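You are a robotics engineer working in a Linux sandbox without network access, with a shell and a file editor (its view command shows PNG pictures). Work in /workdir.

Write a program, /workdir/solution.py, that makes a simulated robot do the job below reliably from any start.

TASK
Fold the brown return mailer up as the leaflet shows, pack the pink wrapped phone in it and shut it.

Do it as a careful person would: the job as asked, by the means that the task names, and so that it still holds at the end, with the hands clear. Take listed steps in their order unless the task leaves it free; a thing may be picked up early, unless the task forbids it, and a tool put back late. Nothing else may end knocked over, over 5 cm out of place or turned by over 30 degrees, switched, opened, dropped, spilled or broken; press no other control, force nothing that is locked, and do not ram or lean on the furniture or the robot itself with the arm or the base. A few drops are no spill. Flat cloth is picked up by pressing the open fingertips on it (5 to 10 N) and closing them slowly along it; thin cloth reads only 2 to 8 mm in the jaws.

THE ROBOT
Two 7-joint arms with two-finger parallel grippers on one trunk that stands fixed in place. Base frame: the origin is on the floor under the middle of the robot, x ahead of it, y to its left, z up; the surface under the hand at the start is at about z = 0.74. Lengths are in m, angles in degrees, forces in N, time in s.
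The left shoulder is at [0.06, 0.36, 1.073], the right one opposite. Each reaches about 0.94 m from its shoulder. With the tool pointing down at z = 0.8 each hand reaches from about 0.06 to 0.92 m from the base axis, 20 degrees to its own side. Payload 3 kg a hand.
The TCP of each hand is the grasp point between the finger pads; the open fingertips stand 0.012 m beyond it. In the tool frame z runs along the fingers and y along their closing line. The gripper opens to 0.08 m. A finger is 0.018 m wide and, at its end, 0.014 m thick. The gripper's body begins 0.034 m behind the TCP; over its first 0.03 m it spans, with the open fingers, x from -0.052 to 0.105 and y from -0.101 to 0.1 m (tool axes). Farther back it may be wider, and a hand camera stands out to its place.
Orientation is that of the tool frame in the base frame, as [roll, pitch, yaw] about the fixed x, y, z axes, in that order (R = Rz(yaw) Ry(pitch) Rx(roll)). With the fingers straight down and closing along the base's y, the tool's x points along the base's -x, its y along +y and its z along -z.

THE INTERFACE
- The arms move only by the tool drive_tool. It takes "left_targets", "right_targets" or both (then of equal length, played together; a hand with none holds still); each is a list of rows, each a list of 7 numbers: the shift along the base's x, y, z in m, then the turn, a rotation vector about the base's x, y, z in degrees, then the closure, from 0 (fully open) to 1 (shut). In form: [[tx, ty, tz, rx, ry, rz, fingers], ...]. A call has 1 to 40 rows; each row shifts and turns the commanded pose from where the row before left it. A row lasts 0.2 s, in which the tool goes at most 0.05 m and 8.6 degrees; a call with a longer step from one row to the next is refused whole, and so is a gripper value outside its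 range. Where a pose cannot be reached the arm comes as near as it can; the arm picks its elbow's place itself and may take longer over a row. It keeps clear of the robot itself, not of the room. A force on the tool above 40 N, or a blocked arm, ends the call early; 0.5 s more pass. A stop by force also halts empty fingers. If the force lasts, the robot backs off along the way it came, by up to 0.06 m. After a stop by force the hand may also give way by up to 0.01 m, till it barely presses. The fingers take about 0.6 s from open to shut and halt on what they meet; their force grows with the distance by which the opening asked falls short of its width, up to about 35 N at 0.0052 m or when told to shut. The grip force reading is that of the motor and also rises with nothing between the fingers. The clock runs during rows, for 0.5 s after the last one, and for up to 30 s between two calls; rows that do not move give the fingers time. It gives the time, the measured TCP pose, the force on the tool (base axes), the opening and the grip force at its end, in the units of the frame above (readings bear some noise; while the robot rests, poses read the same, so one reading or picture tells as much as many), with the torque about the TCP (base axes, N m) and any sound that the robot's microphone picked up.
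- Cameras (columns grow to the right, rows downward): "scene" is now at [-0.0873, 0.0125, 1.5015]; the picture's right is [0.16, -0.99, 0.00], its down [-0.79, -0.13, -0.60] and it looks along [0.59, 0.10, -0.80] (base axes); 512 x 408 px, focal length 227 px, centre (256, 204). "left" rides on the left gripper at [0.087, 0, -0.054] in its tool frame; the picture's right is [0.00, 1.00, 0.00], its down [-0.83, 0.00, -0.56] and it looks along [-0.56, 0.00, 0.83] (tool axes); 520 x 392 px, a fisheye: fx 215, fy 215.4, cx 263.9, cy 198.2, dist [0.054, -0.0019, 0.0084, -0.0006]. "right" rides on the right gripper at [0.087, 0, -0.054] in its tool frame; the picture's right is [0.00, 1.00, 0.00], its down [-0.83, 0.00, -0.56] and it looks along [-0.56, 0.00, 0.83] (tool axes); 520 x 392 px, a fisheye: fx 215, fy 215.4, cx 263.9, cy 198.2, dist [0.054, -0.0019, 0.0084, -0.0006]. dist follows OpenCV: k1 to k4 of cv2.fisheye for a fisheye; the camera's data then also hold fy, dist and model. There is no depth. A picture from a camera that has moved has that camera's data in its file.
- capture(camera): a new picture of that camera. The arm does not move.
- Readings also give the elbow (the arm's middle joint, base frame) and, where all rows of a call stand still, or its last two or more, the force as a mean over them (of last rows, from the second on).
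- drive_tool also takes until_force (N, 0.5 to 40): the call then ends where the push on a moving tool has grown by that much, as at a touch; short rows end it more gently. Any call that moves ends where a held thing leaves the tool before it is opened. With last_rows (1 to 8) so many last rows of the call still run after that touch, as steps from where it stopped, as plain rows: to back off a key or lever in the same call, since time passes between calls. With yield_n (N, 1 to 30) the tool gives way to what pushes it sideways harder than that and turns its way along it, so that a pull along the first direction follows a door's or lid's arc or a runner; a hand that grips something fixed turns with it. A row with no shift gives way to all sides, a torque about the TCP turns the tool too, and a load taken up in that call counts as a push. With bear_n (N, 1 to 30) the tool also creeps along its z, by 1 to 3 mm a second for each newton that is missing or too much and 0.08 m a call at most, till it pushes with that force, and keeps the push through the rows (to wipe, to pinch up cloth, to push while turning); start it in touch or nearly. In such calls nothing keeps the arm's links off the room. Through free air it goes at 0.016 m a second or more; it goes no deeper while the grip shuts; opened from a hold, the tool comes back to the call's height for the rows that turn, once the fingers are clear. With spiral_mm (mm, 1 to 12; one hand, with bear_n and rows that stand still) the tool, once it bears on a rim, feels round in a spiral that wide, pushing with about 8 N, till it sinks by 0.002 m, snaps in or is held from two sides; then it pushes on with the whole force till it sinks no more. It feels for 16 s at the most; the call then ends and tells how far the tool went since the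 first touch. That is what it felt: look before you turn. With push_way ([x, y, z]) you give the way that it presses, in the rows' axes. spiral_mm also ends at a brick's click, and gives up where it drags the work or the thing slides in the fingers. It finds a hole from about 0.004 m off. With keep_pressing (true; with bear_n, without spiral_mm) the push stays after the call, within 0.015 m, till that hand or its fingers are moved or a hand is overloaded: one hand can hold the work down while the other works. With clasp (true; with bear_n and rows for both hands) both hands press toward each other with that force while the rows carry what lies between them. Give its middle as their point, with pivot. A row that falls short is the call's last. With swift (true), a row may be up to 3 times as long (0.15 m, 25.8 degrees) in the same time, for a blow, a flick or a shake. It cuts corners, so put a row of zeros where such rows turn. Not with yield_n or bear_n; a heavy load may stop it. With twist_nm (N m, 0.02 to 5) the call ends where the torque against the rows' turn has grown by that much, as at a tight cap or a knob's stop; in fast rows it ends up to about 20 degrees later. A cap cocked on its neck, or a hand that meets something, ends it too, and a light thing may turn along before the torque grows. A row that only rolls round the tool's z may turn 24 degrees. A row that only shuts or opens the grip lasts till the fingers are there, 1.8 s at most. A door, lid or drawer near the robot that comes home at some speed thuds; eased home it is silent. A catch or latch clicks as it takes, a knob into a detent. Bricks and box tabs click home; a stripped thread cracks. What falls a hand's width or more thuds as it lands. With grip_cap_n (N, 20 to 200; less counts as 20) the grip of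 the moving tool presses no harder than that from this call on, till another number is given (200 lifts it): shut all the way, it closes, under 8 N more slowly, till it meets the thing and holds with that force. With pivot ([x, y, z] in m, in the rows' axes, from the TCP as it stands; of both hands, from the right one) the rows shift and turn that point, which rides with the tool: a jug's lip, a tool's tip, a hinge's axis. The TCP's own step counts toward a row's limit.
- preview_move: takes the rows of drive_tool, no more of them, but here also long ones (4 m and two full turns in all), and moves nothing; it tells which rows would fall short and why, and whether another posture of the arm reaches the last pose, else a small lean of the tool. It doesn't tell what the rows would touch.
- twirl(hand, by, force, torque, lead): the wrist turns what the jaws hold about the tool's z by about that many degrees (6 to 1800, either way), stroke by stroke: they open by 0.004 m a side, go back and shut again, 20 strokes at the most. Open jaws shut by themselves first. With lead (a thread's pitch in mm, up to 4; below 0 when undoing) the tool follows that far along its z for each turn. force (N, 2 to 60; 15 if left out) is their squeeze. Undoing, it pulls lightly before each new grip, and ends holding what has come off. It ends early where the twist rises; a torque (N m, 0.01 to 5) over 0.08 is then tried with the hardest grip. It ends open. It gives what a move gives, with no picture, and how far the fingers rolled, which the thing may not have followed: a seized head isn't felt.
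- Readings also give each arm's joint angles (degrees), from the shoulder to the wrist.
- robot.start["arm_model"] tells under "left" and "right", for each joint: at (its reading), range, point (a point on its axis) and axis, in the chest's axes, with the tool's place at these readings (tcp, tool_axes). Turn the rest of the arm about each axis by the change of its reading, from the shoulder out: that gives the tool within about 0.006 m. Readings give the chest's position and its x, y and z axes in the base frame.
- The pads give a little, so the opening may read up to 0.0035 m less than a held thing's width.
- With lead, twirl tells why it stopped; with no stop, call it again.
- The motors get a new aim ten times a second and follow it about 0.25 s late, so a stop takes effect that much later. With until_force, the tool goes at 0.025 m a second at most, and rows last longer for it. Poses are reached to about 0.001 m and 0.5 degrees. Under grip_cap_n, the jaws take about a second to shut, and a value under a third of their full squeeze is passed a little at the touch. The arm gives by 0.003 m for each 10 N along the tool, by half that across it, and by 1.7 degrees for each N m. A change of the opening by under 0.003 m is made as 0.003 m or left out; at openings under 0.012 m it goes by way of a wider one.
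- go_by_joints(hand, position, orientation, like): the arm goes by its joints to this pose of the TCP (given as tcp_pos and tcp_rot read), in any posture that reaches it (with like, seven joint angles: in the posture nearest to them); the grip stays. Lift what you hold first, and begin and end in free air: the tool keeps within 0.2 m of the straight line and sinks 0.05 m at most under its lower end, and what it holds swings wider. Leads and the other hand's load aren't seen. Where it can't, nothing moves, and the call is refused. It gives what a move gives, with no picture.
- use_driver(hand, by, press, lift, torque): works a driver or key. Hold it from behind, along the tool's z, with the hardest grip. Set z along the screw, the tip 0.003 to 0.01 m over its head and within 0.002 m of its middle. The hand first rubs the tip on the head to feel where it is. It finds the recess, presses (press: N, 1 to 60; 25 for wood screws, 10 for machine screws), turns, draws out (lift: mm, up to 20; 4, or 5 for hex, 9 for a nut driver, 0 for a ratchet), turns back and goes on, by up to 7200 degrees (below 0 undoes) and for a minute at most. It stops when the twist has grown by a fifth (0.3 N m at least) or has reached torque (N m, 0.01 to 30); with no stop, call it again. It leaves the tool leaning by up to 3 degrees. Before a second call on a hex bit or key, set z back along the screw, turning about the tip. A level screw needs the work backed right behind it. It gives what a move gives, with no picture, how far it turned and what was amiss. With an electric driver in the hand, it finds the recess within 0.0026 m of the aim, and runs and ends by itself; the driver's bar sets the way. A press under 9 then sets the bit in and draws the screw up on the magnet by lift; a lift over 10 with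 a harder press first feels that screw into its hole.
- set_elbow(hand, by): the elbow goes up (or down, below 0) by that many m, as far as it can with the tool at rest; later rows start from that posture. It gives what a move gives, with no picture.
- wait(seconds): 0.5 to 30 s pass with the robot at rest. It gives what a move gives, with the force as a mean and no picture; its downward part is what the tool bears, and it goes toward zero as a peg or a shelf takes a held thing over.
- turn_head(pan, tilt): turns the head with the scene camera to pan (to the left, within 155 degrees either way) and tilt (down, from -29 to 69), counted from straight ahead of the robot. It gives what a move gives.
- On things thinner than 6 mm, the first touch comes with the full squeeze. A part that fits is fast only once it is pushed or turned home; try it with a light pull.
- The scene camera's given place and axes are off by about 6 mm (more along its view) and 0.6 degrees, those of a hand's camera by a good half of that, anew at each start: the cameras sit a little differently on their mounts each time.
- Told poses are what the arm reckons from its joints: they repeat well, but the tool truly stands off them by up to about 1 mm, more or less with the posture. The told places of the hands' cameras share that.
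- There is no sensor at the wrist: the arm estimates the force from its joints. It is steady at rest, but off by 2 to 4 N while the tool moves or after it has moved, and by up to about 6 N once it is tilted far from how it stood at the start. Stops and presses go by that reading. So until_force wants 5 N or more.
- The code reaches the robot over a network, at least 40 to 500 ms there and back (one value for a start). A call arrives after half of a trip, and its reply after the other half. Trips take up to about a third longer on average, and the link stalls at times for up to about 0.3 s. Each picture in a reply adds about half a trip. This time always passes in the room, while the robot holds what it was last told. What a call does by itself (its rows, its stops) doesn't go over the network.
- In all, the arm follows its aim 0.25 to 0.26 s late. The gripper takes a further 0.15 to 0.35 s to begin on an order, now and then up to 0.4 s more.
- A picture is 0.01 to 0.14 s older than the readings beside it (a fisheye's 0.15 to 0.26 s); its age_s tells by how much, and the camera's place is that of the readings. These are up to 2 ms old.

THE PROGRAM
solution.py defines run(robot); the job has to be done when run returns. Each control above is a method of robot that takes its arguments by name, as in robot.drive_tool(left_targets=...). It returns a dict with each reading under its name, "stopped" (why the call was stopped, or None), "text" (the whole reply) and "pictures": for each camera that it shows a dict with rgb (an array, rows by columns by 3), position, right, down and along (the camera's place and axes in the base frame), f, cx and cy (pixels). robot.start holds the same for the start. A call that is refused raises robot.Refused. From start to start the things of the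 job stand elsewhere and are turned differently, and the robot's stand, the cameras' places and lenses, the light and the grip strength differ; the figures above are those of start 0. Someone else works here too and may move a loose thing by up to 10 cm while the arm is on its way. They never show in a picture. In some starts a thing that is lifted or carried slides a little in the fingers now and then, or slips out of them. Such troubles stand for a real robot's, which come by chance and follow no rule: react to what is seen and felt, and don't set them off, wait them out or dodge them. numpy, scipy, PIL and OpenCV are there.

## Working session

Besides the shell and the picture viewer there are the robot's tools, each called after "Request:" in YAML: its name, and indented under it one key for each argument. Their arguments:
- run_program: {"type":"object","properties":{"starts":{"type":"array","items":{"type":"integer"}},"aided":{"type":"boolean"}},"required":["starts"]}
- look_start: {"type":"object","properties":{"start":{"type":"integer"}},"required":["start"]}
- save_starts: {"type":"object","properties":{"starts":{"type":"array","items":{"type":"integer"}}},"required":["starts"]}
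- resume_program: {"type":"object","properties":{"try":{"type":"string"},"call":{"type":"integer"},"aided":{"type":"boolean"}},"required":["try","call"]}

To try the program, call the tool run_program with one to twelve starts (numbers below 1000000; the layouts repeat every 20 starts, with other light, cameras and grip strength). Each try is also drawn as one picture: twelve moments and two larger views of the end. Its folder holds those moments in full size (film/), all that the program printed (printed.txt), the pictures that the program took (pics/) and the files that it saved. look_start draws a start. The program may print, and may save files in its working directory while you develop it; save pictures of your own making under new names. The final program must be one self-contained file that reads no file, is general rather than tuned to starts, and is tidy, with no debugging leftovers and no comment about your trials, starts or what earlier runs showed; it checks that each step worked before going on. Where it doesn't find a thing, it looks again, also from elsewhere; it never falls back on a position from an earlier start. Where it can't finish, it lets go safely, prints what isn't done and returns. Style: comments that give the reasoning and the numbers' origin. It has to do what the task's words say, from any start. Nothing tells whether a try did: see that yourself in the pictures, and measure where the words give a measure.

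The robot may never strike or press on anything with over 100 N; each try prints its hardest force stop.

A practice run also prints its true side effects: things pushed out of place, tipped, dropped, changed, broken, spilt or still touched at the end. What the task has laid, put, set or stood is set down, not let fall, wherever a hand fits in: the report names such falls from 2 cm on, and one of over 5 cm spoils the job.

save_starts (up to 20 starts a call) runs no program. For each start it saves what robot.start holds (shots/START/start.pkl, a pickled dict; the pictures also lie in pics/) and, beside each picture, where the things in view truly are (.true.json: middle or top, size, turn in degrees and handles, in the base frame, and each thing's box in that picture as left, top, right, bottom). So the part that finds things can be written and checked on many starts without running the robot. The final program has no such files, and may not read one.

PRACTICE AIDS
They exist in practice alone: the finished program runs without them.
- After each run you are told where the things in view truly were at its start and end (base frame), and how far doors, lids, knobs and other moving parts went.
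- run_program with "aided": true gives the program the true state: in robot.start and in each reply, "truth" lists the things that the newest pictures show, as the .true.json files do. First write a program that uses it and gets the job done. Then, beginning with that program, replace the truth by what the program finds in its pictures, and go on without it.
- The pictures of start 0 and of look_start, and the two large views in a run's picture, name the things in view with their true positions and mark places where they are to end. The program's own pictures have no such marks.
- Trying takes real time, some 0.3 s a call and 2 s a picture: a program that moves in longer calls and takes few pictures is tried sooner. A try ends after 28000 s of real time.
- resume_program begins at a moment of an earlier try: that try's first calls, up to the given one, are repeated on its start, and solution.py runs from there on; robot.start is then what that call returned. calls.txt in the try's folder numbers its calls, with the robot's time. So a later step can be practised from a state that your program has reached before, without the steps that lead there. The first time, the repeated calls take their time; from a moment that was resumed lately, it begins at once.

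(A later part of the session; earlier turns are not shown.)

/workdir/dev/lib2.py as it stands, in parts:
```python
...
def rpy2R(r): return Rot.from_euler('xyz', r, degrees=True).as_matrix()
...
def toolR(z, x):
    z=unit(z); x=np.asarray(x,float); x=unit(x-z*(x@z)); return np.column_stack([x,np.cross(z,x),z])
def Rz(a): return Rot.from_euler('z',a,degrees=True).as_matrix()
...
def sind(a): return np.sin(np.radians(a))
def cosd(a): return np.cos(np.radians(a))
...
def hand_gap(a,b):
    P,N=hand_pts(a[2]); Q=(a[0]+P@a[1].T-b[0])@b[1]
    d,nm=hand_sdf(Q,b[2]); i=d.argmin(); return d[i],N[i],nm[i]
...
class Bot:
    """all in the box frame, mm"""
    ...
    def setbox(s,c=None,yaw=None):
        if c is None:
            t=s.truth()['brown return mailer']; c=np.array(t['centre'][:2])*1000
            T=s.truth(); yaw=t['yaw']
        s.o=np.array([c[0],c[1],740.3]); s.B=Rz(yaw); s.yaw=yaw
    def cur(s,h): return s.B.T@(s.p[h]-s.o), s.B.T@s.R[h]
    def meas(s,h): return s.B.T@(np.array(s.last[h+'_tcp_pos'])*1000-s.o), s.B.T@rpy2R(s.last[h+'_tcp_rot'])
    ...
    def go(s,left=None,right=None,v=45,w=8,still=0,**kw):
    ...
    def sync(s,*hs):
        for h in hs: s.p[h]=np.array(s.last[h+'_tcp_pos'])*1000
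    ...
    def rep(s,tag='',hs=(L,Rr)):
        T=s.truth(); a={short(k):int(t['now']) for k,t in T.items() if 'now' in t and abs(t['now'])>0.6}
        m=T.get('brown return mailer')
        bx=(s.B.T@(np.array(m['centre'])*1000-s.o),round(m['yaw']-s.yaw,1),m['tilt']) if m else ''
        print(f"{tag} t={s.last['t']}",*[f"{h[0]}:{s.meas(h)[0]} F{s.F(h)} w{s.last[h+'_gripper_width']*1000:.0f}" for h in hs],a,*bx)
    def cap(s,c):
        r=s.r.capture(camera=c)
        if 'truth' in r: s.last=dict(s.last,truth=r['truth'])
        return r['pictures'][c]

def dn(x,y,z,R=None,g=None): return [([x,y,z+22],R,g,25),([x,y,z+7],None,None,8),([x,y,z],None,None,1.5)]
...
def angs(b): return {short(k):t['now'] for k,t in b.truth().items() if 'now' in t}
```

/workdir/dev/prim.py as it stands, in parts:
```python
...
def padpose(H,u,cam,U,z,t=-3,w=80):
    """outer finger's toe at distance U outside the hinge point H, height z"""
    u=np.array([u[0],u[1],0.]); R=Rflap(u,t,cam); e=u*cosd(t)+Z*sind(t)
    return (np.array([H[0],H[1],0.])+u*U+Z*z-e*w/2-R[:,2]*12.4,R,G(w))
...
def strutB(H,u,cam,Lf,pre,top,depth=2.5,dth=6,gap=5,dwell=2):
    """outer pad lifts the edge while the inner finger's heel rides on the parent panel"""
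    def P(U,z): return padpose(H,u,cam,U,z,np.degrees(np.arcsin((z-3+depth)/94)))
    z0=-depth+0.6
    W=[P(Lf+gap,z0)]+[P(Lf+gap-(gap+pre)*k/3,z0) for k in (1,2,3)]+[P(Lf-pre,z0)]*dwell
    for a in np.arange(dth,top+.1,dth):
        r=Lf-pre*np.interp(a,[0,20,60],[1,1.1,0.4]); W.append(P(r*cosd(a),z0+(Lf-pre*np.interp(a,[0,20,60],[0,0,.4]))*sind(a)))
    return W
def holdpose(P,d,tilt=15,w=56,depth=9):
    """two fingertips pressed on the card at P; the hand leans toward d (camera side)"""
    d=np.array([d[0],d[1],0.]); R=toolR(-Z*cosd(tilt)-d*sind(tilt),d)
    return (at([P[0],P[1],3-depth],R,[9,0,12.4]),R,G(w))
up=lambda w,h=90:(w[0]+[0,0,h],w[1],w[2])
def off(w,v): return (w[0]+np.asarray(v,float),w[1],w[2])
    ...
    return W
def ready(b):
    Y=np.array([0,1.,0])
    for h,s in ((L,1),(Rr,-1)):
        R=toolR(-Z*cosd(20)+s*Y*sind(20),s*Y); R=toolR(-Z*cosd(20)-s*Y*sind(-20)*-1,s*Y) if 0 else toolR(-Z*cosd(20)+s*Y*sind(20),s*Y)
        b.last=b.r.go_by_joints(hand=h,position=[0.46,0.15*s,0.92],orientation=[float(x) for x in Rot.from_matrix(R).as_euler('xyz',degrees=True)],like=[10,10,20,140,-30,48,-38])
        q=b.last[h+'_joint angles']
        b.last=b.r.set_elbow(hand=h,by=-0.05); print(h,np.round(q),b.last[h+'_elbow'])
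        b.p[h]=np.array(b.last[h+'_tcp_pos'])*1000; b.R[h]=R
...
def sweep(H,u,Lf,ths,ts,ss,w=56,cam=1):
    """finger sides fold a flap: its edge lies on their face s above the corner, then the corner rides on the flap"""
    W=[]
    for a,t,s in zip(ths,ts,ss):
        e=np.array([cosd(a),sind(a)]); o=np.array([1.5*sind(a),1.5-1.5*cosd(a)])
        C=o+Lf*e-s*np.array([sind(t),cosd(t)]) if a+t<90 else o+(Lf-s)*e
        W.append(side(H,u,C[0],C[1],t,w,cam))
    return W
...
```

View /workdir/tmp/a.png

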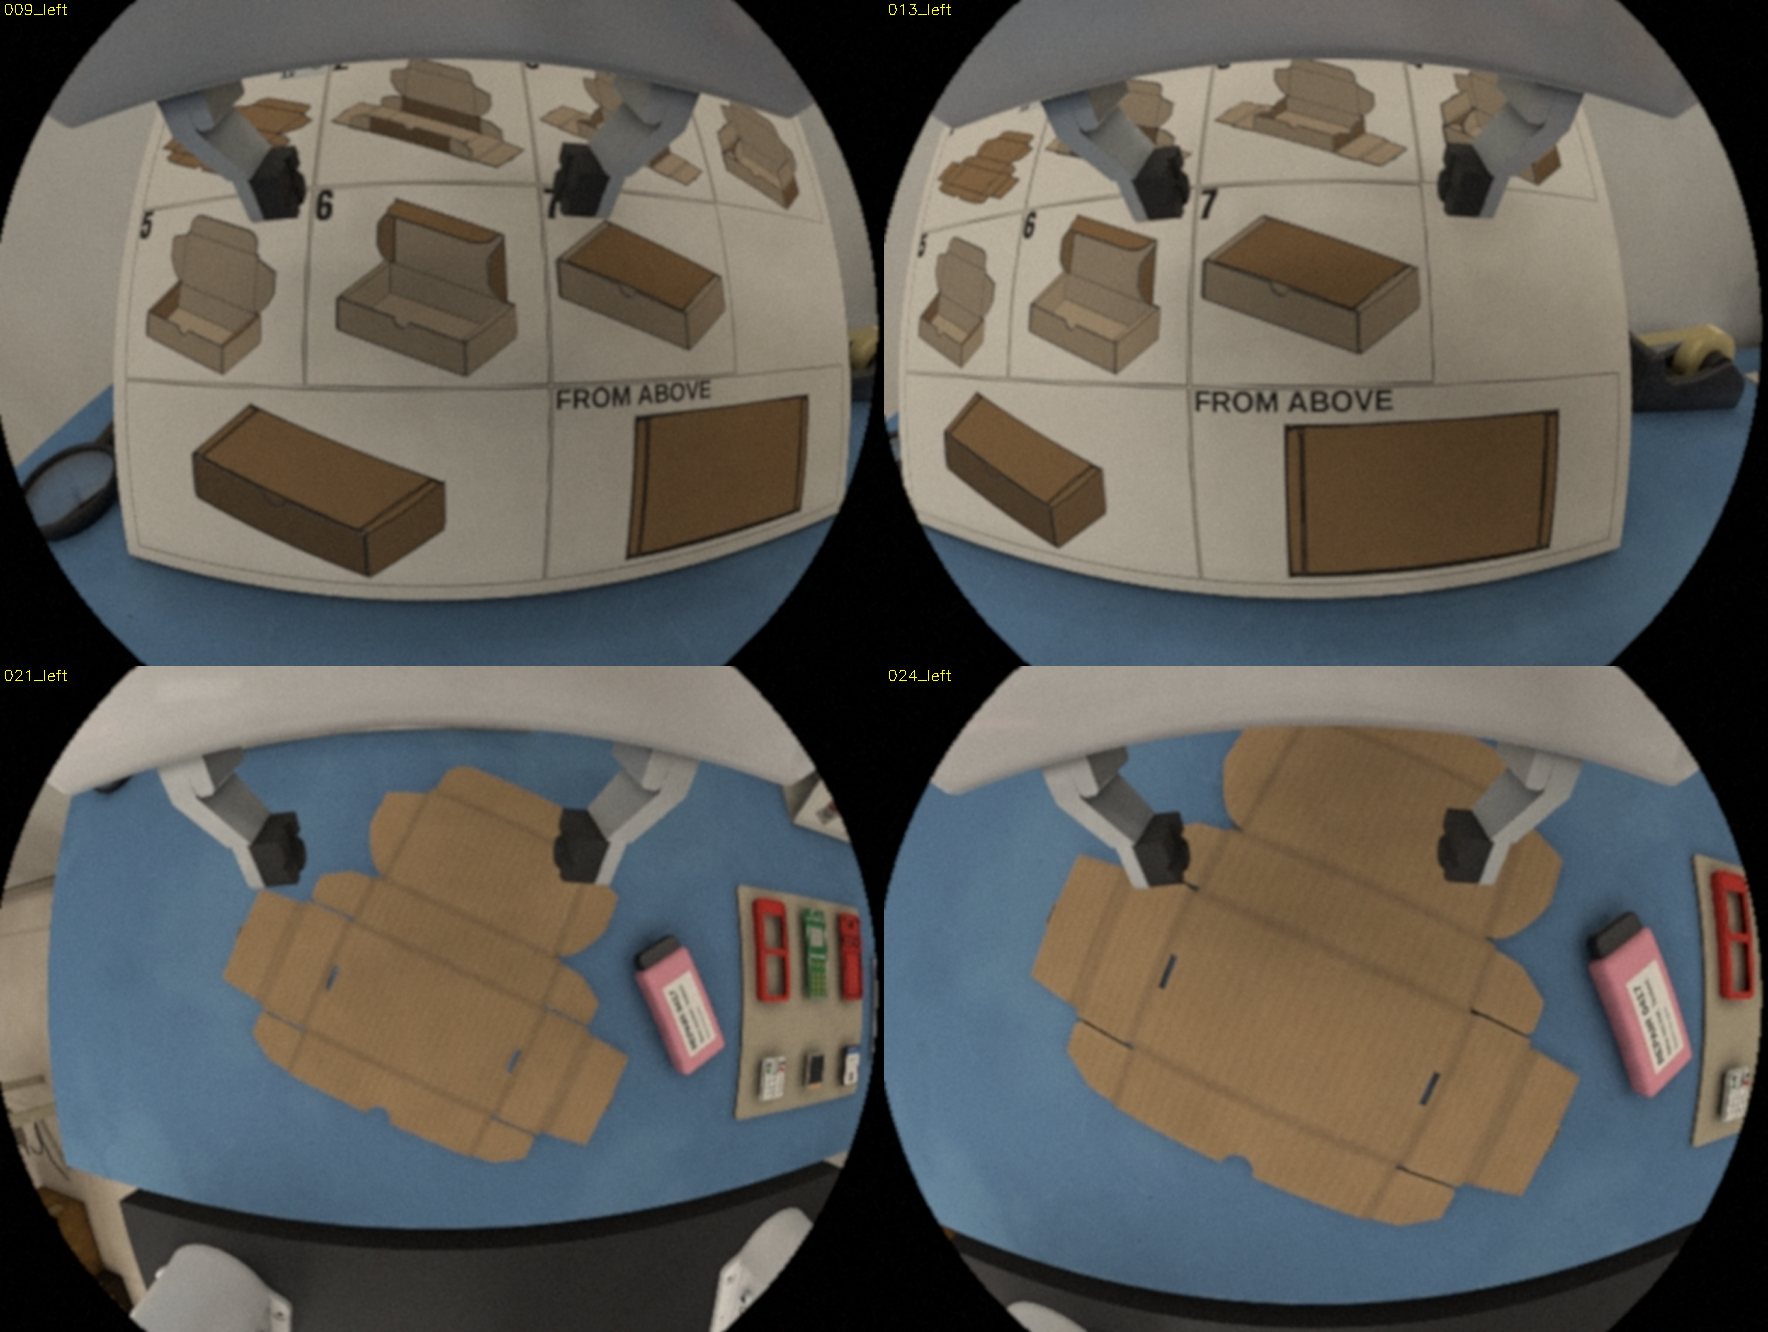

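```bash
cd /workdir; cat > dev/e30.py <<'EOF'
def run(robot):
    b=Bot(robot); b.setbox(); ready(b)
    H,u,cam,Lf=[25,-51.4],np.array([0,-1.,0]),[-1,0,0],44
    Hp=holdpose([25,180],[0,1],tilt=15,w=64,depth=8)
    W=strutB(H,u,cam,Lf,6,60,depth=3.0,dth=5)
    b.go(right=[up(W[0])],left=[up(Hp)]); b.cap('right'); b.setbox(); b.sync(L,Rr)
    b.go(right=dn(*W[0][0]),left=dn(*(Hp[0]+[0,0,6]))+[(Hp[0],None,None,3)]); b.rep('down')
    b.go(right=W[1:6]); b.rep('pre')
    for i in range(6,len(W),2):
        b.go(right=W[i:i+2]); b.rep('a%d'%((i-4)*5))
    # release outward
    p,R=b.cur(Rr)
    b.go(right=[(p+u*8+Z*2,None,None,3),(p+u*35+Z*6,None,None,6)]); b.rep('rel')
    a0=angs(b)['fwall']
    def P(a,s=11,pre=1):
        o=np.array([1.5*sind(a),1.5-1.5*cosd(a)]); e=np.array([cosd(a),sind(a)])
        C=o+(Lf-pre)*e-[0,s] if a<90 else o+(Lf-s)*e
        return padpose(H,u,cam,C[0],max(C[1],2),0)
    b.go(right=[off(P(a0),u*12),(P(a0)[0],None,None,4)]); b.rep('2nd')
    for a in range(45,171,15):
        b.go(right=[P(x) for x in (a-10,a-5,a)]); b.rep('s%d'%a)
    b.go(right=[P(x) for x in range(160,69,-10)]); b.rep('back'); b.cap('scene'); b.rep()
EOF
cat dev/lib2.py dev/prim.py dev/e30.py > solution.py
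```

```text
(no output)
```

Request:
run_program:
  starts: [17]
  aided: true

```text
start 17: the program ran to its end; ended at 41 s after 27 calls; force stops 0; side effects: return box lid is still touched; picture: runs/044_start17/film.png
truly, at the start (base frame, m): brown return mailer middle [0.426, 0.065, 0.741], turned -17.0 degrees; pink wrapped phone middle [0.539, -0.114, 0.751], turned 156.0 degrees; brown return mailer inside top [0.427, 0.068, 0.743], turned -17.0 degrees; red front shell middle [0.564, -0.318, 0.751], turned -90.0 degrees; white keypad middle [0.424, -0.318, 0.756], turned -90.0 degrees; brown return mailer right front ear middle [0.512, -0.038, 0.741], turned to -0.0 degrees (shut 90.0, open 0.0); green keypad board middle [0.564, -0.403, 0.754], turned -90.0 degrees; small display middle [0.424, -0.403, 0.755], turned -90.0 degrees; large parts board middle [0.507, -0.403, 0.746], turned -90.0 degrees; brown return mailer front wall middle [0.405, -0.006, 0.741], turned to 0.0 degrees (shut 90.0, open 0.0); brown return mailer tuck flap middle [0.49, 0.27, 0.741], turned to -0.0 degrees (shut 90.0, open 0.0); brown return mailer right inner wall middle [0.586, 0.016, 0.741], turned to 0.0 degrees (shut 90.0, open 0.0); brown return mailer right wall top middle [0.562, 0.023, 0.741], turned to 0.0 degrees (shut 90.0, open 0.0); brown return mailer lid middle [0.469, 0.205, 0.741], turned to -0.0 degrees (shut 90.0, open 0.0); brown return mailer right outer wall middle [0.537, 0.03, 0.741], turned to -0.0 degrees (shut 90.0, open 0.0); brown return mailer left lid wing middle [0.376, 0.235, 0.741], turned to 0.0 degrees (shut 90.0, open 0.0)
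truly, at the end (base frame, m): brown return mailer middle [0.428, 0.066, 0.742], turned -17.0 degrees; pink wrapped phone middle [0.539, -0.114, 0.751], turned 156.0 degrees; brown return mailer inside top [0.429, 0.07, 0.743], turned -17.0 degrees; brown return mailer lid middle [0.471, 0.206, 0.741], turned to -0.0 degrees (shut 90.0, open 0.0); brown return mailer tuck flap middle [0.491, 0.272, 0.741], turned to 0.1 degrees (shut 90.0, open 0.0); brown return mailer front wall middle [0.406, -0.004, 0.742], turned to -0.0 degrees (shut 90.0, open 0.0); brown return mailer right lid wing middle [0.565, 0.179, 0.741], turned to 0.0 degrees (shut 90.0, open 0.0); brown return mailer back wall middle [0.449, 0.137, 0.741], turned to -0.0 degrees (shut 90.0, open 0.0); brown return mailer right outer wall middle [0.538, 0.032, 0.742], turned to 0.0 degrees (shut 90.0, open 0.0); brown return mailer right front ear middle [0.513, -0.036, 0.742], turned to 0.0 degrees (shut 90.0, open 0.0); brown return mailer left lid wing middle [0.378, 0.237, 0.741], turned to 0.0 degrees (shut 90.0, open 0.0); brown return mailer right wall top middle [0.563, 0.024, 0.742], turned to -0.0 degrees (shut 90.0, open 0.0); brown return mailer right back ear middle [0.556, 0.103, 0.742], turned to 0.0 degrees (shut 90.0, open 0.0); brown return mailer left front ear middle [0.299, 0.03, 0.742], turned to 0.0 degrees (shut 90.0, open 0.0); brown return mailer left outer wall middle [0.317, 0.1, 0.742], turned to 0.0 degrees (shut 90.0, open 0.0); brown return mailer right inner wall middle [0.587, 0.017, 0.742], turned to -0.0 degrees (shut 90.0, open 0.0)
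truly, parts that move: brown return mailer right front ear turns from 90 (shut) to 0 (open) degrees: -0 at the start, -0 to -0 on the way, 0 at the end; brown return mailer front wall turns from 90 (shut) to 0 (open) degrees: 0 at the start, 0 to 8.1 on the way, -0 at the end; brown return mailer tuck flap turns from 90 (shut) to 0 (open) degrees: -0 at the start, -0 to 0.1 on the way, 0.1 at the end; brown return mailer right inner wall turns from 90 (shut) to 0 (open) degrees: 0 at the start, 0 to 0 on the way, -0 at the end; brown return mailer right wall top turns from 90 (shut) to 0 (open) degrees: 0 at the start, 0 to 0 on the way, -0 at the end; brown return mailer lid turns from 90 (shut) to 0 (open) degrees: -0 at the start, -0 to -0 on the way, -0 at the end; brown return mailer right outer wall turns from 90 (shut) to 0 (open) degrees: -0 at the start, -0 to -0 on the way, 0 at the end; brown return mailer left lid wing turns from 90 (shut) to 0 (open) degrees: 0 at the start, 0 to 0 on the way, 0 at the end
 -60.1  13.6] F[-0.3 -0.7  6.4] w80 {} [0.  0.  1.7] 0.0 0
pre t=17.2 l:[ 25.7 177.   16.7] F[-4.7  4.7 17.8] w64 r:[ 25.7 -54.6  13.4] F[ -0.1 -16.4  11.5] w80 {} [1.6 1.5 0.7] 0.0 0
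a10 t=18.2 l:[ 25.9 178.2  16.4] F[-3.5  6.6 18.1] w64 r:[ 25.7 -52.5  16.9] F[  0.5 -18.    9.1] w80 {'fwall': 8} [1.3 2.5 0.7] 0.0 0
a20 t=19.2 l:[ 26.  178.2  16.4] F[-4.5  6.6 18.7] w64 r:[ 23.9 -44.9  21.3] F[-1.2 -3.4  4.6] w80 {} [1.3 2.5 0.7] 0.0 0
a30 t=20.2 l:[ 26.  178.2  16.4] F[-3.8  6.9 18.4] w64 r:[ 24.4 -43.   25. ] F[-0.9 -5.7  6.1] w79 {} [1.3 2.5 0.7] 0.0 0
a40 t=21.2 l:[ 26.  178.2  16.4] F[-4.1  7.  18.4] w64 r:[ 24.3 -41.   27.8] F[-0.1 -7.3  7.4] w79 {} [1.3 2.5 0.7] 0.0 0
a50 t=22.2 l:[ 26.  178.2  16.4] F[-3.9  7.1 18. ] w64 r:[ 24.6 -36.6  30.3] F[ 0.9 -9.1  7.8] w79 {} [1.3 2.5 0.7] 0.0 0
a60 t=23.2 l:[ 26.  178.2  16.4] F[-4.1  6.6 18.5] w64 r:[ 25.1 -32.3  32.7] F[ 0.8 -9.5  8. ] w79 {} [1.3 2.5 0.7] 0.0 0
rel t=25.4 l:[ 26.2 177.   16.5] F[-3.4  4.8 18.6] w64 r:[ 24.1 -65.9  36.5] F[ 0.8 -1.1 -1.3] w80 {} [1.6 1.5 1.7] 0.0 0
2nd t=27.2 l:[ 26.2 177.   16.5] F[-2.5  4.5 17.6] w64 r:[ 24.6 -54.7  14.6] F[ 0.1 -5.7  2.3] w80 {} [1.6 1.5 1.7] 0.0 0
s45 t=28.4 l:[ 26.2 177.   16.5] F[-2.5  4.7 17.6] w64 r:[ 24.4 -43.   32.2] F[ 1.   0.2 -0.6] w80 {} [1.6 1.5 1.7] 0.0 0
s60 t=29.6 l:[ 26.2 177.   16.5] F[-3.1  4.4 18.1] w64 r:[ 24.5 -33.9  38.6] F[ 1.1 -0.1 -1.1] w80 {} [1.6 1.5 1.7] 0.0 0
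s75 t=30.8 l:[ 26.2 177.   16.5] F[-2.9  4.6 18.1] w64 r:[ 24.4 -23.8  44. ] F[ 1.1  0.2 -0.6] w80 {} [1.6 1.5 1.7] 0.0 0
s90 t=32.0 l:[ 26.2 177.   16.5] F[-2.9  4.4 18. ] w64 r:[ 24.6 -12.8  46.7] F[1.  0.4 0. ] w80 {} [1.6 1.5 1.7] 0.0 0
s105 t=33.2 l:[ 26.2 177.   16.5] F[-3.1  4.3 18.4] w64 r:[25.1 -4.4 46. ] F[ 0.5 -0.9  0.3] w80 {} [1.6 1.5 1.7] 0.0 0
s120 t=34.4 l:[ 26.2 177.   16.5] F[-2.5  4.5 17.5] w64 r:[24.6  4.  42.6] F[ 0.9 -1.2 -0.5] w80 {} [1.6 1.5 1.7] 0.0 0
s135 t=35.5 l:[ 26.2 177.   16.5] F[-3.2  4.8 18.1] w64 r:[24.1 11.7 38. ] F[ 1.3 -0.4 -0.7] w80 {} [1.6 1.5 1.7] 0.0 0
s150 t=36.8 l:[ 26.2 177.   16.5] F[-3.6  5.  18.8] w64 r:[24.6 16.9 31.4] F[ 0.9  0.1 -1. ] w80 {} [1.6 1.5 1.7] 0.0 0
s165 t=38.0 l:[ 26.2 177.   16.5] F[-2.8  4.7 17.6] w64 r:[23.8 20.8 23.7] F[ 1.4 -0.6 -1.3] w80 {} [1.6 1.5 1.7] 0.0 0
back t=40.6 l:[ 26.2 176.9  16.5] F[-2.9  5.  17.7] w64 r:[ 24.  -27.1  43.2] F[ 1.2  0.3 -1. ] w80 {} [1.6 1.5 1.7] 0.0 0
 t=40.6 l:[ 26.2 176.9  16.5] F[-2.9  5.  17.7] w64 r:[ 24.  -27.1  43.2] F[ 1.2  0.3 -1. ] w80 {} [1.6 1.5 1.7] 0.0 0
```

```bash
cd /workdir; cat >> dev/prim.py <<'EOF'
def edgelift(H,u,cam,Lf,angles,pre=3.0,tmax=25):
    """pad on the edge, rolling outward into a ramp as the edge rises"""
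    W=[]
    for a in angles:
        h=Lf*sind(a); t=-float(np.clip(3+1.3*h,3,tmax)); r=Lf-pre
        W.append(padpose(H,u,cam,r*cosd(a),-0.2+h*0.985,t))
    return W
def hold(P,d,tilt=12,w=64,depth=8.5,z0=22):
    Hp=holdpose(P,d,tilt,w,depth); p=Hp[0]
    return [(p+[0,0,depth+z0],Hp[1],Hp[2]),(p+[0,0,depth+4],None,None,8),(p,None,None,2.5)]
EOF
cat > dev/e31.py <<'EOF'
def run(robot):
    b=Bot(robot); b.setbox(); ready(b)
    H,u,cam,Lf=[25,51.5],np.array([0,-1.,0]),[-1,0,0],146.9
    A=hold([22,75],[0,1]); P0=padpose(H,u,cam,Lf+6,-0.2,-3)
    b.go(right=[up(P0)],left=[up(A[0],60)]); b.cap('right'); b.setbox(); b.sync(L,Rr)
    b.go(right=dn(*P0[0]),left=A); b.rep('down')
    b.go(right=[padpose(H,u,cam,Lf-3,-0.2,-3)],v=2,still=1); b.rep('pre')
    b.go(right=edgelift(H,u,cam,Lf,[1,2.5,4,6,8])); b.rep('8')
    b.go(right=edgelift(H,u,cam,Lf,[11,14,18,22])); b.rep('22')
    b.go(right=edgelift(H,u,cam,Lf,[26,30,34,38])); b.rep('38')
    b.go(right=edgelift(H,u,cam,Lf,[33,28,23,18],pre=0)+edgelift(H,u,cam,Lf,[16],pre=-12)); b.rep('rel')
    F=[-22,-51.4]
    S=lambda ths,ts,ss:sweep(F,u,44,ths,ts,ss,w=70,cam=1)
    r0=S([22],[26],[8])[0]
    b.go(right=[off(r0,u*25+Z*25),off(r0,u*25),(r0[0],None,None,8)]); b.rep('ramp')
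    A2=hold([22,-15],[0,1],z0=30)
    b.go(left=[(b.cur(L)[0]+Z*12,None,None,4),(b.cur(L)[0]+Z*40,),A2[0],(A2[1][0],None,None,5),A2[2]]); b.rep('press')
    for a in (35,50,65,80):
        b.go(right=S([a-10,a-5,a],[26]*3,[8]*3)); b.rep('s%d'%a)
    b.go(right=S([70,60,50,40,30],[26]*5,[8]*5)); b.rep('rel')
    A3=hold([22,46],[0,1])
    b.go(left=[(b.cur(L)[0]+Z*12,None,None,4)]+A3); b.rep('hold')
    for a in (50,70,90,110,130,145,160,172):
        th=[a-15,a-10,a-5,a] if a<=130 else [a-10,a-5,a]
        b.go(right=S(th,[min(20,177-x) for x in th],[8]*4)); b.rep('s%d'%a)
    th=list(range(160,69,-10)); b.go(right=S(th,[min(20,177-x) for x in th],[8]*len(th))); b.rep('back'); b.cap('scene'); b.rep()
EOF
cat dev/lib2.py dev/prim.py dev/e31.py > solution.py; sed -i 's/^def ready(b):/def ready(b):\n    if getattr(b.r,"dry",0): return/' dev/prim.py; cat dev/lib2.py dev/prim.py dev/e31.py > solution.py; python dev/dry.py 17 | grep '##' -A1 | cut -c1-150
```

```text
   ## hands -7 bbox body row 13
   ## hands -9 bbox body row 6
down t=5.8 l:[22.  68.8  8.5] F[0. 0. 0.] w64 r:[ 25.  -62.1  14.3] F[0. 0. 0.] w80 {} [0.  0.  0.7] 0.0 0
   ## hands -14 bbox body row 4
pre t=7.5 l:[22.  68.8  8.5] F[0. 0. 0.] w64 r:[ 25.  -53.1  14.3] F[0. 0. 0.] w80 {} [0.  0.  0.7] 0.0 0
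   ## hands -10 bbox body row 0
8 t=9.0 l:[22.  68.8  8.5] F[0. 0. 0.] w64 r:[ 25.  -60.   48.1] F[0. 0. 0.] w80 {} [0.  0.  0.7] 0.0 0
--
   ## hands 5 l6 body row 3
38 t=11.6 l:[22.  68.8  8.5] F[0. 0. 0.] w64 r:[ 25.  -30.9 117. ] F[0. 0. 0.] w80 {} [0.  0.  0.7] 0.0 0
--
   ## hands 5 bbox fing row 2
s80 t=25.5 l:[ 22.  -21.2   8.5] F[0. 0. 0.] w64 r:[-22.  -72.7  43.9] F[0. 0. 0.] w70 {} [0.  0.  0.7] 0.0 0
--
   ## hands -2 bbox body row 2
s172 t=39.9 l:[22.  39.8  8.5] F[0. 0. 0.] w64 r:[-22.  -26.   19.6] F[0. 0. 0.] w70 {} [0.  0.  0.7] 0.0 0
   ## hands 5 bbox body row 0
back t=42.6 l:[22.  39.8  8.5] F[0. 0. 0.] w64 r:[-22.  -77.8  43.4] F[0. 0. 0.] w70 {} [0.  0.  0.7] 0.0 0
```

```bash
cd /workdir; python - <<'EOF'
s=open('dev/prim.py').read()
s=s.replace("t=-float(np.clip(3+1.3*h,3,tmax))","t=-float(np.clip(4+1.3*h,4,tmax))").replace("-0.2+h*0.985,t))","-0.2+h*0.985+1.0,t,56))")
open('dev/prim.py','w').write(s)
s=open('dev/e31.py').read()
s=s.replace("A=hold([22,75],[0,1]); P0=padpose(H,u,cam,Lf+6,-0.2,-3)","A=hold([22,84],[0,1],22); P0=padpose(H,u,cam,Lf+6,0.6,-4,56)").replace("padpose(H,u,cam,Lf-3,-0.2,-3)","padpose(H,u,cam,Lf-3,0.6,-4,56)")
s=s.replace("(35,50,65,80)","(35,50,65,76)")
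s=s.replace("b.rep('s%d'%a)\n    th=list","b.rep('s%d'%a)\n        if a==145: b.go(left=[(b.cur(L)[0]+Z*12,None,None,4),(b.cur(L)[0]+[0,40,70],)]); b.rep('gone')\n    th=list")
open('dev/e31.py','w').write(s)
EOF
cat dev/lib2.py dev/prim.py dev/e31.py > solution.py; python dev/dry.py 17 | grep '##' -A1 | cut -c1-150
```

```text
   ## hands 8 bbox fing row 2
s76 t=25.5 l:[ 22.  -21.2   8.5] F[0. 0. 0.] w64 r:[-22.  -75.1  43.3] F[0. 0. 0.] w70 {} [0.  0.  0.7] 0.0 0
```

Request:
run_program:
  starts: [17]
  aided: true

```text
start 17: the program ran to its end; ended at 12 s after 7 calls; force stops 0; side effects: return box back is still touched; picture: runs/045_start17/film.png
truly, at the start (base frame, m): brown return mailer middle [0.426, 0.065, 0.741], turned -17.0 degrees; pink wrapped phone middle [0.539, -0.114, 0.751], turned 156.0 degrees; brown return mailer inside top [0.427, 0.068, 0.743], turned -17.0 degrees; red front shell middle [0.564, -0.318, 0.751], turned -90.0 degrees; white keypad middle [0.424, -0.318, 0.756], turned -90.0 degrees; brown return mailer right front ear middle [0.512, -0.038, 0.741], turned to -0.0 degrees (shut 90.0, open 0.0); green keypad board middle [0.564, -0.403, 0.754], turned -90.0 degrees; small display middle [0.424, -0.403, 0.755], turned -90.0 degrees; large parts board middle [0.507, -0.403, 0.746], turned -90.0 degrees; brown return mailer front wall middle [0.405, -0.006, 0.741], turned to 0.0 degrees (shut 90.0, open 0.0); brown return mailer tuck flap middle [0.49, 0.27, 0.741], turned to -0.0 degrees (shut 90.0, open 0.0); brown return mailer right inner wall middle [0.586, 0.016, 0.741], turned to 0.0 degrees (shut 90.0, open 0.0); brown return mailer right wall top middle [0.562, 0.023, 0.741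], turned to 0.0 degrees (shut 90.0, open 0.0); brown return mailer lid middle [0.469, 0.205, 0.741], turned to -0.0 degrees (shut 90.0, open 0.0); brown return mailer right outer wall middle [0.537, 0.03, 0.741], turned to -0.0 degrees (shut 90.0, open 0.0); brown return mailer left lid wing middle [0.376, 0.235, 0.741], turned to 0.0 degrees (shut 90.0, open 0.0)
truly, at the end (base frame, m): brown return mailer middle [0.427, 0.065, 0.742], turned -17.0 degrees; pink wrapped phone middle [0.539, -0.114, 0.751], turned 156.0 degrees; brown return mailer inside top [0.428, 0.069, 0.743], turned -17.0 degrees; brown return mailer back wall middle [0.448, 0.136, 0.741], turned to -0.0 degrees (shut 90.0, open 0.0); brown return mailer lid middle [0.47, 0.205, 0.742], turned to 0.3 degrees (shut 90.0, open 0.0); brown return mailer front wall middle [0.405, -0.006, 0.742], turned to 1.0 degrees (shut 90.0, open 0.0); brown return mailer right back ear middle [0.555, 0.101, 0.742], turned to 0.1 degrees (shut 90.0, open 0.0); brown return mailer right lid wing middle [0.564, 0.178, 0.742], turned to 0.1 degrees (shut 90.0, open 0.0); brown return mailer right front ear middle [0.512, -0.038, 0.742], turned to -0.0 degrees (shut 90.0, open 0.0); brown return mailer right outer wall middle [0.538, 0.031, 0.742], turned to 0.6 degrees (shut 90.0, open 0.0); brown return mailer left back ear middle [0.341, 0.167, 0.742], turned to 0.1 degrees (shut 90.0, open 0.0); brown return mailer tuck flap middle [0.49, 0.27, 0.742], turned to -0.0 degrees (shut 90.0, open 0.0); brown return mailer left lid wing middle [0.377, 0.235, 0.742], turned to 0.1 degrees (shut 90.0, open 0.0); brown return mailer right wall top middle [0.562, 0.023, 0.742], turned to -0.0 degrees (shut 90.0,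 open 0.0); brown return mailer left outer wall middle [0.316, 0.099, 0.742], turned to 0.5 degrees (shut 90.0, open 0.0); brown return mailer left front ear middle [0.298, 0.028, 0.742], turned to -0.0 degrees (shut 90.0, open 0.0)
truly, parts that move: brown return mailer right front ear turns from 90 (shut) to 0 (open) degrees: -0 at the start, -0 to -0 on the way, -0 at the end; brown return mailer front wall turns from 90 (shut) to 0 (open) degrees: 0 at the start, 0 to 1.9 on the way, 1 at the end; brown return mailer tuck flap turns from 90 (shut) to 0 (open) degrees: -0 at the start, -0 to -0 on the way, -0 at the end; brown return mailer right inner wall turns from 90 (shut) to 0 (open) degrees: 0 at the start, 0 to 0 on the way, 0 at the end; brown return mailer right wall top turns from 90 (shut) to 0 (open) degrees: 0 at the start, 0 to 0 on the way, -0 at the end; brown return mailer lid turns from 90 (shut) to 0 (open) degrees: -0 at the start, -0 to 0.3 on the way, 0.3 at the end; brown return mailer right outer wall turns from 90 (shut) to 0 (open) degrees: -0 at the start, -0 to 0.6 on the way, 0.6 at the end; brown return mailer left lid wing turns from 90 (shut) to 0 (open) degrees: 0 at the start, 0 to 0.1 on the way, 0.1 at the end
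down t=6.1 l:[22.1 81.2 17.2] F[-7.4  1.9 23.4] w64 r:[ 25.4 -74.2  15.3] F[ 0.4 -0.5  0.2] w56 {} [ 0.3 -1.   1.7] 0.0 0
pre t=7.9 l:[22.2 81.2 17.2] F[-6.9  2.  22.9] w64 r:[ 25.5 -69.   14.4] F[ 0.5 -9.7  2.1] w57 {} [0.  0.  1.7] 0.0 0
8 t=9.5 l:[22.4 81.7 17.2] F[-4.7  3.  22.5] w64 r:[ 25.6 -73.9  43.7] F[ 1.7 -6.3 -1.2] w57 {'bwall': 6, 'fwall': 1} [1.  0.3 7.7] 0.0 7
22 t=10.9 l:[22.4 81.7 17.2] F[-4.4  2.5 22.6] w64 r:[ 25.7 -62.5  78.2] F[ 0.7  0.7 -2.1] w56 {'fwall': 1} [1.  0.3 1.7] 0.0 0
   !! ['right hand out of reach, approached as far as the arm can: row 2 (row 2: the arm would meet the other arm; short by 0.009 m and 0.0 degrees)']
STOPPED None
```

```bash
cd /workdir; python - <<'EOF'
s=open('dev/e31.py').read()
i=s.index("    b.go(right=[padpose(H,u,cam,Lf-3"); j=s.index("    F=[-22")
s=s[:i]+'''    P=lambda a,pre:padpose(H,u,cam,(Lf-pre)*cosd(a),0.5+(Lf-pre)*sind(a),-4,46)
    b.go(right=[(P(0,0)[0],None,None,3),(P(0,4.3)[0],None,None,1.5)]+[P(a,4.3) for a in (0,1,3,6,10,14,18,22,26,30)]); b.rep('30')
    b.go(right=[P(27,2),P(22,0),P(17,-2),P(14,-12)]); b.rep('rel')
'''+s[j:]
s=s.replace("Lf+6,0.6,-4,56","Lf+6,0.5,-4,46")
open('dev/e31.py','w').write(s)
EOF
cat dev/lib2.py dev/prim.py dev/e31.py > solution.py; python dev/dry.py 17 | grep '##' -A1 | cut -c1-150
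```

```text
   ## hands 8 bbox fing row 2
s76 t=23.0 l:[ 22.  -21.2   8.5] F[0. 0. 0.] w64 r:[-22.  -75.1  43.3] F[0. 0. 0.] w70 {} [0.  0.  0.7] 0.0 0
```

Request:
run_program:
  starts: [17]
  aided: true

```text
start 17: the program ran to its end; ended at 10 s after 4 calls; force stops 0; side effects: return box front is still touched; return box back is still touched; picture: runs/046_start17/film.png
truly, at the start (base frame, m): brown return mailer middle [0.426, 0.065, 0.741], turned -17.0 degrees; pink wrapped phone middle [0.539, -0.114, 0.751], turned 156.0 degrees; brown return mailer inside top [0.427, 0.068, 0.743], turned -17.0 degrees; red front shell middle [0.564, -0.318, 0.751], turned -90.0 degrees; white keypad middle [0.424, -0.318, 0.756], turned -90.0 degrees; brown return mailer right front ear middle [0.512, -0.038, 0.741], turned to -0.0 degrees (shut 90.0, open 0.0); green keypad board middle [0.564, -0.403, 0.754], turned -90.0 degrees; small display middle [0.424, -0.403, 0.755], turned -90.0 degrees; large parts board middle [0.507, -0.403, 0.746], turned -90.0 degrees; brown return mailer front wall middle [0.405, -0.006, 0.741], turned to 0.0 degrees (shut 90.0, open 0.0); brown return mailer tuck flap middle [0.49, 0.27, 0.741], turned to -0.0 degrees (shut 90.0, open 0.0); brown return mailer right inner wall middle [0.586, 0.016, 0.741], turned to 0.0 degrees (shut 90.0, open 0.0); brown return mailer right wall top middle [0.562, 0.023, 0.741], turned to 0.0 degrees (shut 90.0, open 0.0); brown return mailer lid middle [0.469, 0.205, 0.741], turned to -0.0 degrees (shut 90.0, open 0.0); brown return mailer right outer wall middle [0.537, 0.03, 0.741], turned to -0.0 degrees (shut 90.0, open 0.0); brown return mailer left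 lid wing middle [0.376, 0.235, 0.741], turned to 0.0 degrees (shut 90.0, open 0.0)
truly, at the end (base frame, m): brown return mailer middle [0.428, 0.068, 0.758], turned -17.0 degrees; pink wrapped phone middle [0.539, -0.114, 0.751], turned 156.0 degrees; brown return mailer inside top [0.429, 0.072, 0.758], turned -17.0 degrees; brown return mailer back wall middle [0.449, 0.136, 0.742], turned to 17.8 degrees (shut 90.0, open 0.0); brown return mailer front wall middle [0.407, 0.002, 0.783], turned to 6.3 degrees (shut 90.0, open 0.0); brown return mailer lid middle [0.47, 0.206, 0.741], turned to 0.4 degrees (shut 90.0, open 0.0); brown return mailer right front ear middle [0.515, -0.03, 0.783], turned to 0.0 degrees (shut 90.0, open 0.0); brown return mailer right back ear middle [0.555, 0.102, 0.742], turned to 0.1 degrees (shut 90.0, open 0.0); brown return mailer right lid wing middle [0.564, 0.178, 0.742], turned to 0.1 degrees (shut 90.0, open 0.0); brown return mailer right outer wall middle [0.539, 0.034, 0.758], turned to 0.6 degrees (shut 90.0, open 0.0); brown return mailer left back ear middle [0.342, 0.168, 0.742], turned to 0.0 degrees (shut 90.0, open 0.0); brown return mailer tuck flap middle [0.491, 0.271, 0.742], turned to -0.0 degrees (shut 90.0, open 0.0); brown return mailer left lid wing middle [0.377, 0.236, 0.742], turned to 0.1 degrees (shut 90.0, open 0.0); brown return mailer left front ear middle [0.301, 0.036, 0.783], turned to -0.0 degrees (shut 90.0, open 0.0); brown return mailer right wall top middle [0.563, 0.026, 0.758], turned to -0.0 degrees (shut 90.0, open 0.0); brown return mailer left outer wall middle [0.317, 0.102, 0.758], turned to 0.5 degrees (shut 90.0, open 0.0)
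truly, parts that move: brown return mailer right front ear turns from 90 (shut) to 0 (open) degrees: -0 at the start, -0 to -0 on the way, 0 at the end; brown return mailer front wall turns from 90 (shut) to 0 (open) degrees: 0 at the start, 0 to 6.3 on the way, 6.3 at the end; brown return mailer tuck flap turns from 90 (shut) to 0 (open) degrees: -0 at the start, -0 to -0 on the way, -0 at the end; brown return mailer right inner wall turns from 90 (shut) to 0 (open) degrees: 0 at the start, 0 to 0 on the way, 0 at the end; brown return mailer right wall top turns from 90 (shut) to 0 (open) degrees: 0 at the start, 0 to 0 on the way, -0 at the end; brown return mailer lid turns from 90 (shut) to 0 (open) degrees: -0 at the start, -0 to 0.4 on the way, 0.4 at the end; brown return mailer right outer wall turns from 90 (shut) to 0 (open) degrees: -0 at the start, -0 to 0.6 on the way, 0.6 at the end; brown return mailer left lid wing turns from 90 (shut) to 0 (open) degrees: 0 at the start, 0 to 0.1 on the way, 0.1 at the end
down t=6.1 l:[22.2 79.8 17.2] F[-6.4 -0.8 23.6] w64 r:[ 24.9 -79.5  14.9] F[ 0.3 -0.6  0.1] w46 {} [0.  0.  1.7] 0.0 0
   !! ['right hand out of reach, approached as far as the arm can: row 14 (row 14: the arm would meet the other arm; short by 0.01 m and 0.0 degrees)']
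STOPPED None
```

```bash
cd /workdir; python - <<'EOF'
s=open('dev/e31.py').read()
s=s.replace("H,u,cam,Lf=[25,51.5],np.array([0,-1.,0]),[-1,0,0],146.9","H,u,cam,Lf=[25,96.5],np.array([0,-1.,0]),[-1,0,0],191.9")
s=s.replace("hold([22,84],[0,1],22)","hold([22,160],[0,1],20)").replace("(0,1,3,6,10,14,18,22,26,30)","(0,1,3,6,10,14,18,22,26)").replace("[P(27,2),P(22,0),P(17,-2),P(14,-12)]","[P(23,2),P(19,0),P(15,-2),P(12,-12)]")
open('dev/e31.py','w').write(s)
EOF
cat dev/lib2.py dev/prim.py dev/e31.py > solution.py; python dev/dry.py 17 | grep '##' -A1 | cut -c1-150
```

```text
   ## hands 8 bbox fing row 2
s76 t=23.0 l:[ 22.  -21.2   8.5] F[0. 0. 0.] w64 r:[-22.  -75.1  43.3] F[0. 0. 0.] w70 {} [0.  0.  0.7] 0.0 0
```

Request:
run_program:
  starts: [17]
  aided: true

```text
start 17: the program ran to its end; ended at 24 s after 10 calls; force stops 0; side effects: return box is still touched; picture: runs/047_start17/film.png
truly, at the start (base frame, m): brown return mailer middle [0.426, 0.065, 0.741], turned -17.0 degrees; pink wrapped phone middle [0.539, -0.114, 0.751], turned 156.0 degrees; brown return mailer inside top [0.427, 0.068, 0.743], turned -17.0 degrees; red front shell middle [0.564, -0.318, 0.751], turned -90.0 degrees; white keypad middle [0.424, -0.318, 0.756], turned -90.0 degrees; brown return mailer right front ear middle [0.512, -0.038, 0.741], turned to -0.0 degrees (shut 90.0, open 0.0); green keypad board middle [0.564, -0.403, 0.754], turned -90.0 degrees; small display middle [0.424, -0.403, 0.755], turned -90.0 degrees; large parts board middle [0.507, -0.403, 0.746], turned -90.0 degrees; brown return mailer front wall middle [0.405, -0.006, 0.741], turned to 0.0 degrees (shut 90.0, open 0.0); brown return mailer tuck flap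 middle [0.49, 0.27, 0.741], turned to -0.0 degrees (shut 90.0, open 0.0); brown return mailer right inner wall middle [0.586, 0.016, 0.741], turned to 0.0 degrees (shut 90.0, open 0.0); brown return mailer right wall top middle [0.562, 0.023, 0.741], turned to 0.0 degrees (shut 90.0, open 0.0); brown return mailer lid middle [0.469, 0.205, 0.741], turned to -0.0 degrees (shut 90.0, open 0.0); brown return mailer right outer wall middle [0.537, 0.03, 0.741], turned to -0.0 degrees (shut 90.0, open 0.0); brown return mailer left lid wing middle [0.376, 0.235, 0.741], turned to 0.0 degrees (shut 90.0, open 0.0)
truly, at the end (base frame, m): brown return mailer middle [0.427, 0.064, 0.741], turned -17.0 degrees; pink wrapped phone middle [0.539, -0.114, 0.751], turned 156.0 degrees; brown return mailer inside top [0.428, 0.068, 0.743], turned -17.0 degrees; brown return mailer front wall middle [0.406, -0.006, 0.742], turned to 0.3 degrees (shut 90.0, open 0.0); brown return mailer left front ear middle [0.299, 0.027, 0.742], turned to -0.0 degrees (shut 90.0, open 0.0); brown return mailer back wall middle [0.449, 0.135, 0.742], turned to 0.0 degrees (shut 90.0, open 0.0); brown return mailer right outer wall middle [0.538, 0.03, 0.741], turned to 0.0 degrees (shut 90.0, open 0.0); brown return mailer right front ear middle [0.513, -0.038, 0.742], turned to -0.0 degrees (shut 90.0, open 0.0); brown return mailer right wall top middle [0.563, 0.023, 0.742], turned to 0.0 degrees (shut 90.0, open 0.0); brown return mailer right back ear middle [0.555, 0.101, 0.742], turned to 0.0 degrees (shut 90.0, open 0.0); brown return mailer left outer wall middle [0.316, 0.098, 0.742], turned to 0.0 degrees (shut 90.0, open 0.0); brown return mailer right inner wall middle [0.587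, 0.015, 0.742], turned to 0.0 degrees (shut 90.0, open 0.0); brown return mailer left wall top middle [0.292, 0.106, 0.742], turned to -0.0 degrees (shut 90.0, open 0.0); brown return mailer left back ear middle [0.342, 0.166, 0.742], turned to 0.0 degrees (shut 90.0, open 0.0); brown return mailer lid middle [0.47, 0.204, 0.742], turned to 0.0 degrees (shut 90.0, open 0.0); brown return mailer left inner wall middle [0.268, 0.113, 0.742], turned to -0.0 degrees (shut 90.0, open 0.0)
truly, parts that move: brown return mailer right front ear turns from 90 (shut) to 0 (open) degrees: -0 at the start, -0.2 to -0 on the way, -0 at the end; brown return mailer front wall turns from 90 (shut) to 0 (open) degrees: 0 at the start, 0 to 4.6 on the way, 0.3 at the end; brown return mailer tuck flap turns from 90 (shut) to 0 (open) degrees: -0 at the start, -0 to 0.1 on the way, 0.1 at the end; brown return mailer right inner wall turns from 90 (shut) to 0 (open) degrees: 0 at the start, 0 to 0 on the way, 0 at the end; brown return mailer right wall top turns from 90 (shut) to 0 (open) degrees: 0 at the start, 0 to 0 on the way, 0 at the end; brown return mailer lid turns from 90 (shut) to 0 (open) degrees: -0 at the start, -0 to 13.7 on the way, 0 at the end; brown return mailer right outer wall turns from 90 (shut) to 0 (open) degrees: -0 at the start, -0 to -0 on the way, 0 at the end; brown return mailer left lid wing turns from 90 (shut) to 0 (open) degrees: 0 at the start, 0 to 0.1 on the way, 0.1 at the end
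down t=6.3 l:[ 22.3 156.5  17. ] F[-7.1 -0.6 22.9] w64 r:[ 24.8 -79.6  14.6] F[ 0.2 -1.1  2. ] w46 {} [ 0.3 -1.   1.7] 0.0 0
30 t=9.7 l:[ 23.3 157.8  17.1] F[-4.2  2.6 21. ] w64 r:[ 25.8 -53.   96.5] F[ 1.5 -7.5  1.6] w47 {'lid': 13, 'fwall': 4, 'bwall': 13} [ 1.8  7.9 35.7] 0.0 28
rel t=11.1 l:[ 23.3 157.8  17.1] F[-4.5  2.5 21.5] w64 r:[ 25.7 -80.7  57. ] F[ 0.8 -0.2 -1.2] w46 {} [1.9 0.6 1.7] 0.0 0
ramp t=15.2 l:[ 23.3 157.8  17.1] F[-4.5  2.2 21.8] w64 r:[ -21.6 -103.3   16.4] F[ 0.4  0.2 -1.2] w70 {} [1.9 0.6 1.7] 0.0 0
press t=19.7 l:[ 21.8 -20.5  16.4] F[-6.2  0.2 20. ] w64 r:[ -21.8 -102.9   16.3] F[ 0.6  0.7 -1. ] w70 {} [ 1.2 -0.7  0.7] 0.0 0
s35 t=20.9 l:[ 21.8 -20.5  16.4] F[-5.8 -0.1 19.7] w64 r:[-22.  -98.3  25.5] F[ 1.   0.5 -0.7] w70 {} [ 1.2 -0.7  0.7] 0.0 0
s50 t=22.6 l:[ 21.9 -20.5  16.4] F[-5.7  0.  19.5] w64 r:[-22.  -91.4  34.4] F[ 0.7  0.5 -0.4] w70 {} [ 1.2 -0.7  0.7] 0.0 0
   !! ['right hand out of reach, approached as far as the arm can: row 1 (row 1: the arm would meet the other arm; short by 0.004 m and 0.0 degrees)']
STOPPED None
```

```bash
cd /workdir; cat > dev/e32.py <<'EOF'
def run(robot):
    b=Bot(robot); b.setbox([470,40],0); ready(b); b.check=lambda *a:None
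    rng=np.random.default_rng(1); out=[]
    def Rh(s,yaw,lean,cam):
        # s=+1 left; leans outward; yaw 0: camera outward
        d=np.array([0,s,0.]); z=-Z*cosd(lean)-d*sind(lean)
        return toolR(z,Rz(yaw*s)@d)
    for k in range(70):
        yl,yr=rng.choice([0,0,90,90,45,135,170,-45],2); ll,lr=rng.choice([0,0,12,25,40],2)
        RL,RR=Rh(1,yl,ll,0),Rh(-1,yr,lr,0); dz=rng.choice([0,0,25,50,90,140,-40]); dx=rng.choice([0,0,40,-40,80,-80])
        pl=np.array([0,30,120.]); y=-260
        while y<20 and hand_gap((pl,RL,60),(np.array([dx,y+4,120.+dz]),RR,60))[0]>5: y+=4
        try:
            b.go(left=[(pl+[0,90,0],None,.25),(None,RL)],right=[([dx,-240,120+dz],None,.25),(None,RR)],w=8.5)
            b.go(left=[(pl,)])
        except SystemExit: continue
        try: b.go(right=[([dx,y-70,120+dz],),([dx,y,120+dz],None,None,10)])
        except SystemExit: pass
        short_=y-b.meas(Rr)[0][1]
        out.append(dict(k=k,short=short_,last={k:v for k,v in b.last.items() if k not in('pictures','truth')}))
        print('R',k,yl,yr,ll,lr,dx,dz,'sep %.0f short %.0f'%(30-b.meas(Rr)[0][1],short_))
        for h in (L,Rr): b.p[h]=np.array(b.last[h+'_tcp_pos'])*1000; b.R[h]=rpy2R(b.last[h+'_tcp_rot'])
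    pickle.dump(out,open('guard.pkl','wb'))
    print('.\n'*60)
EOF
cat dev/lib2.py dev/prim.py dev/e32.py > solution.py
```

```text
(no output)
```

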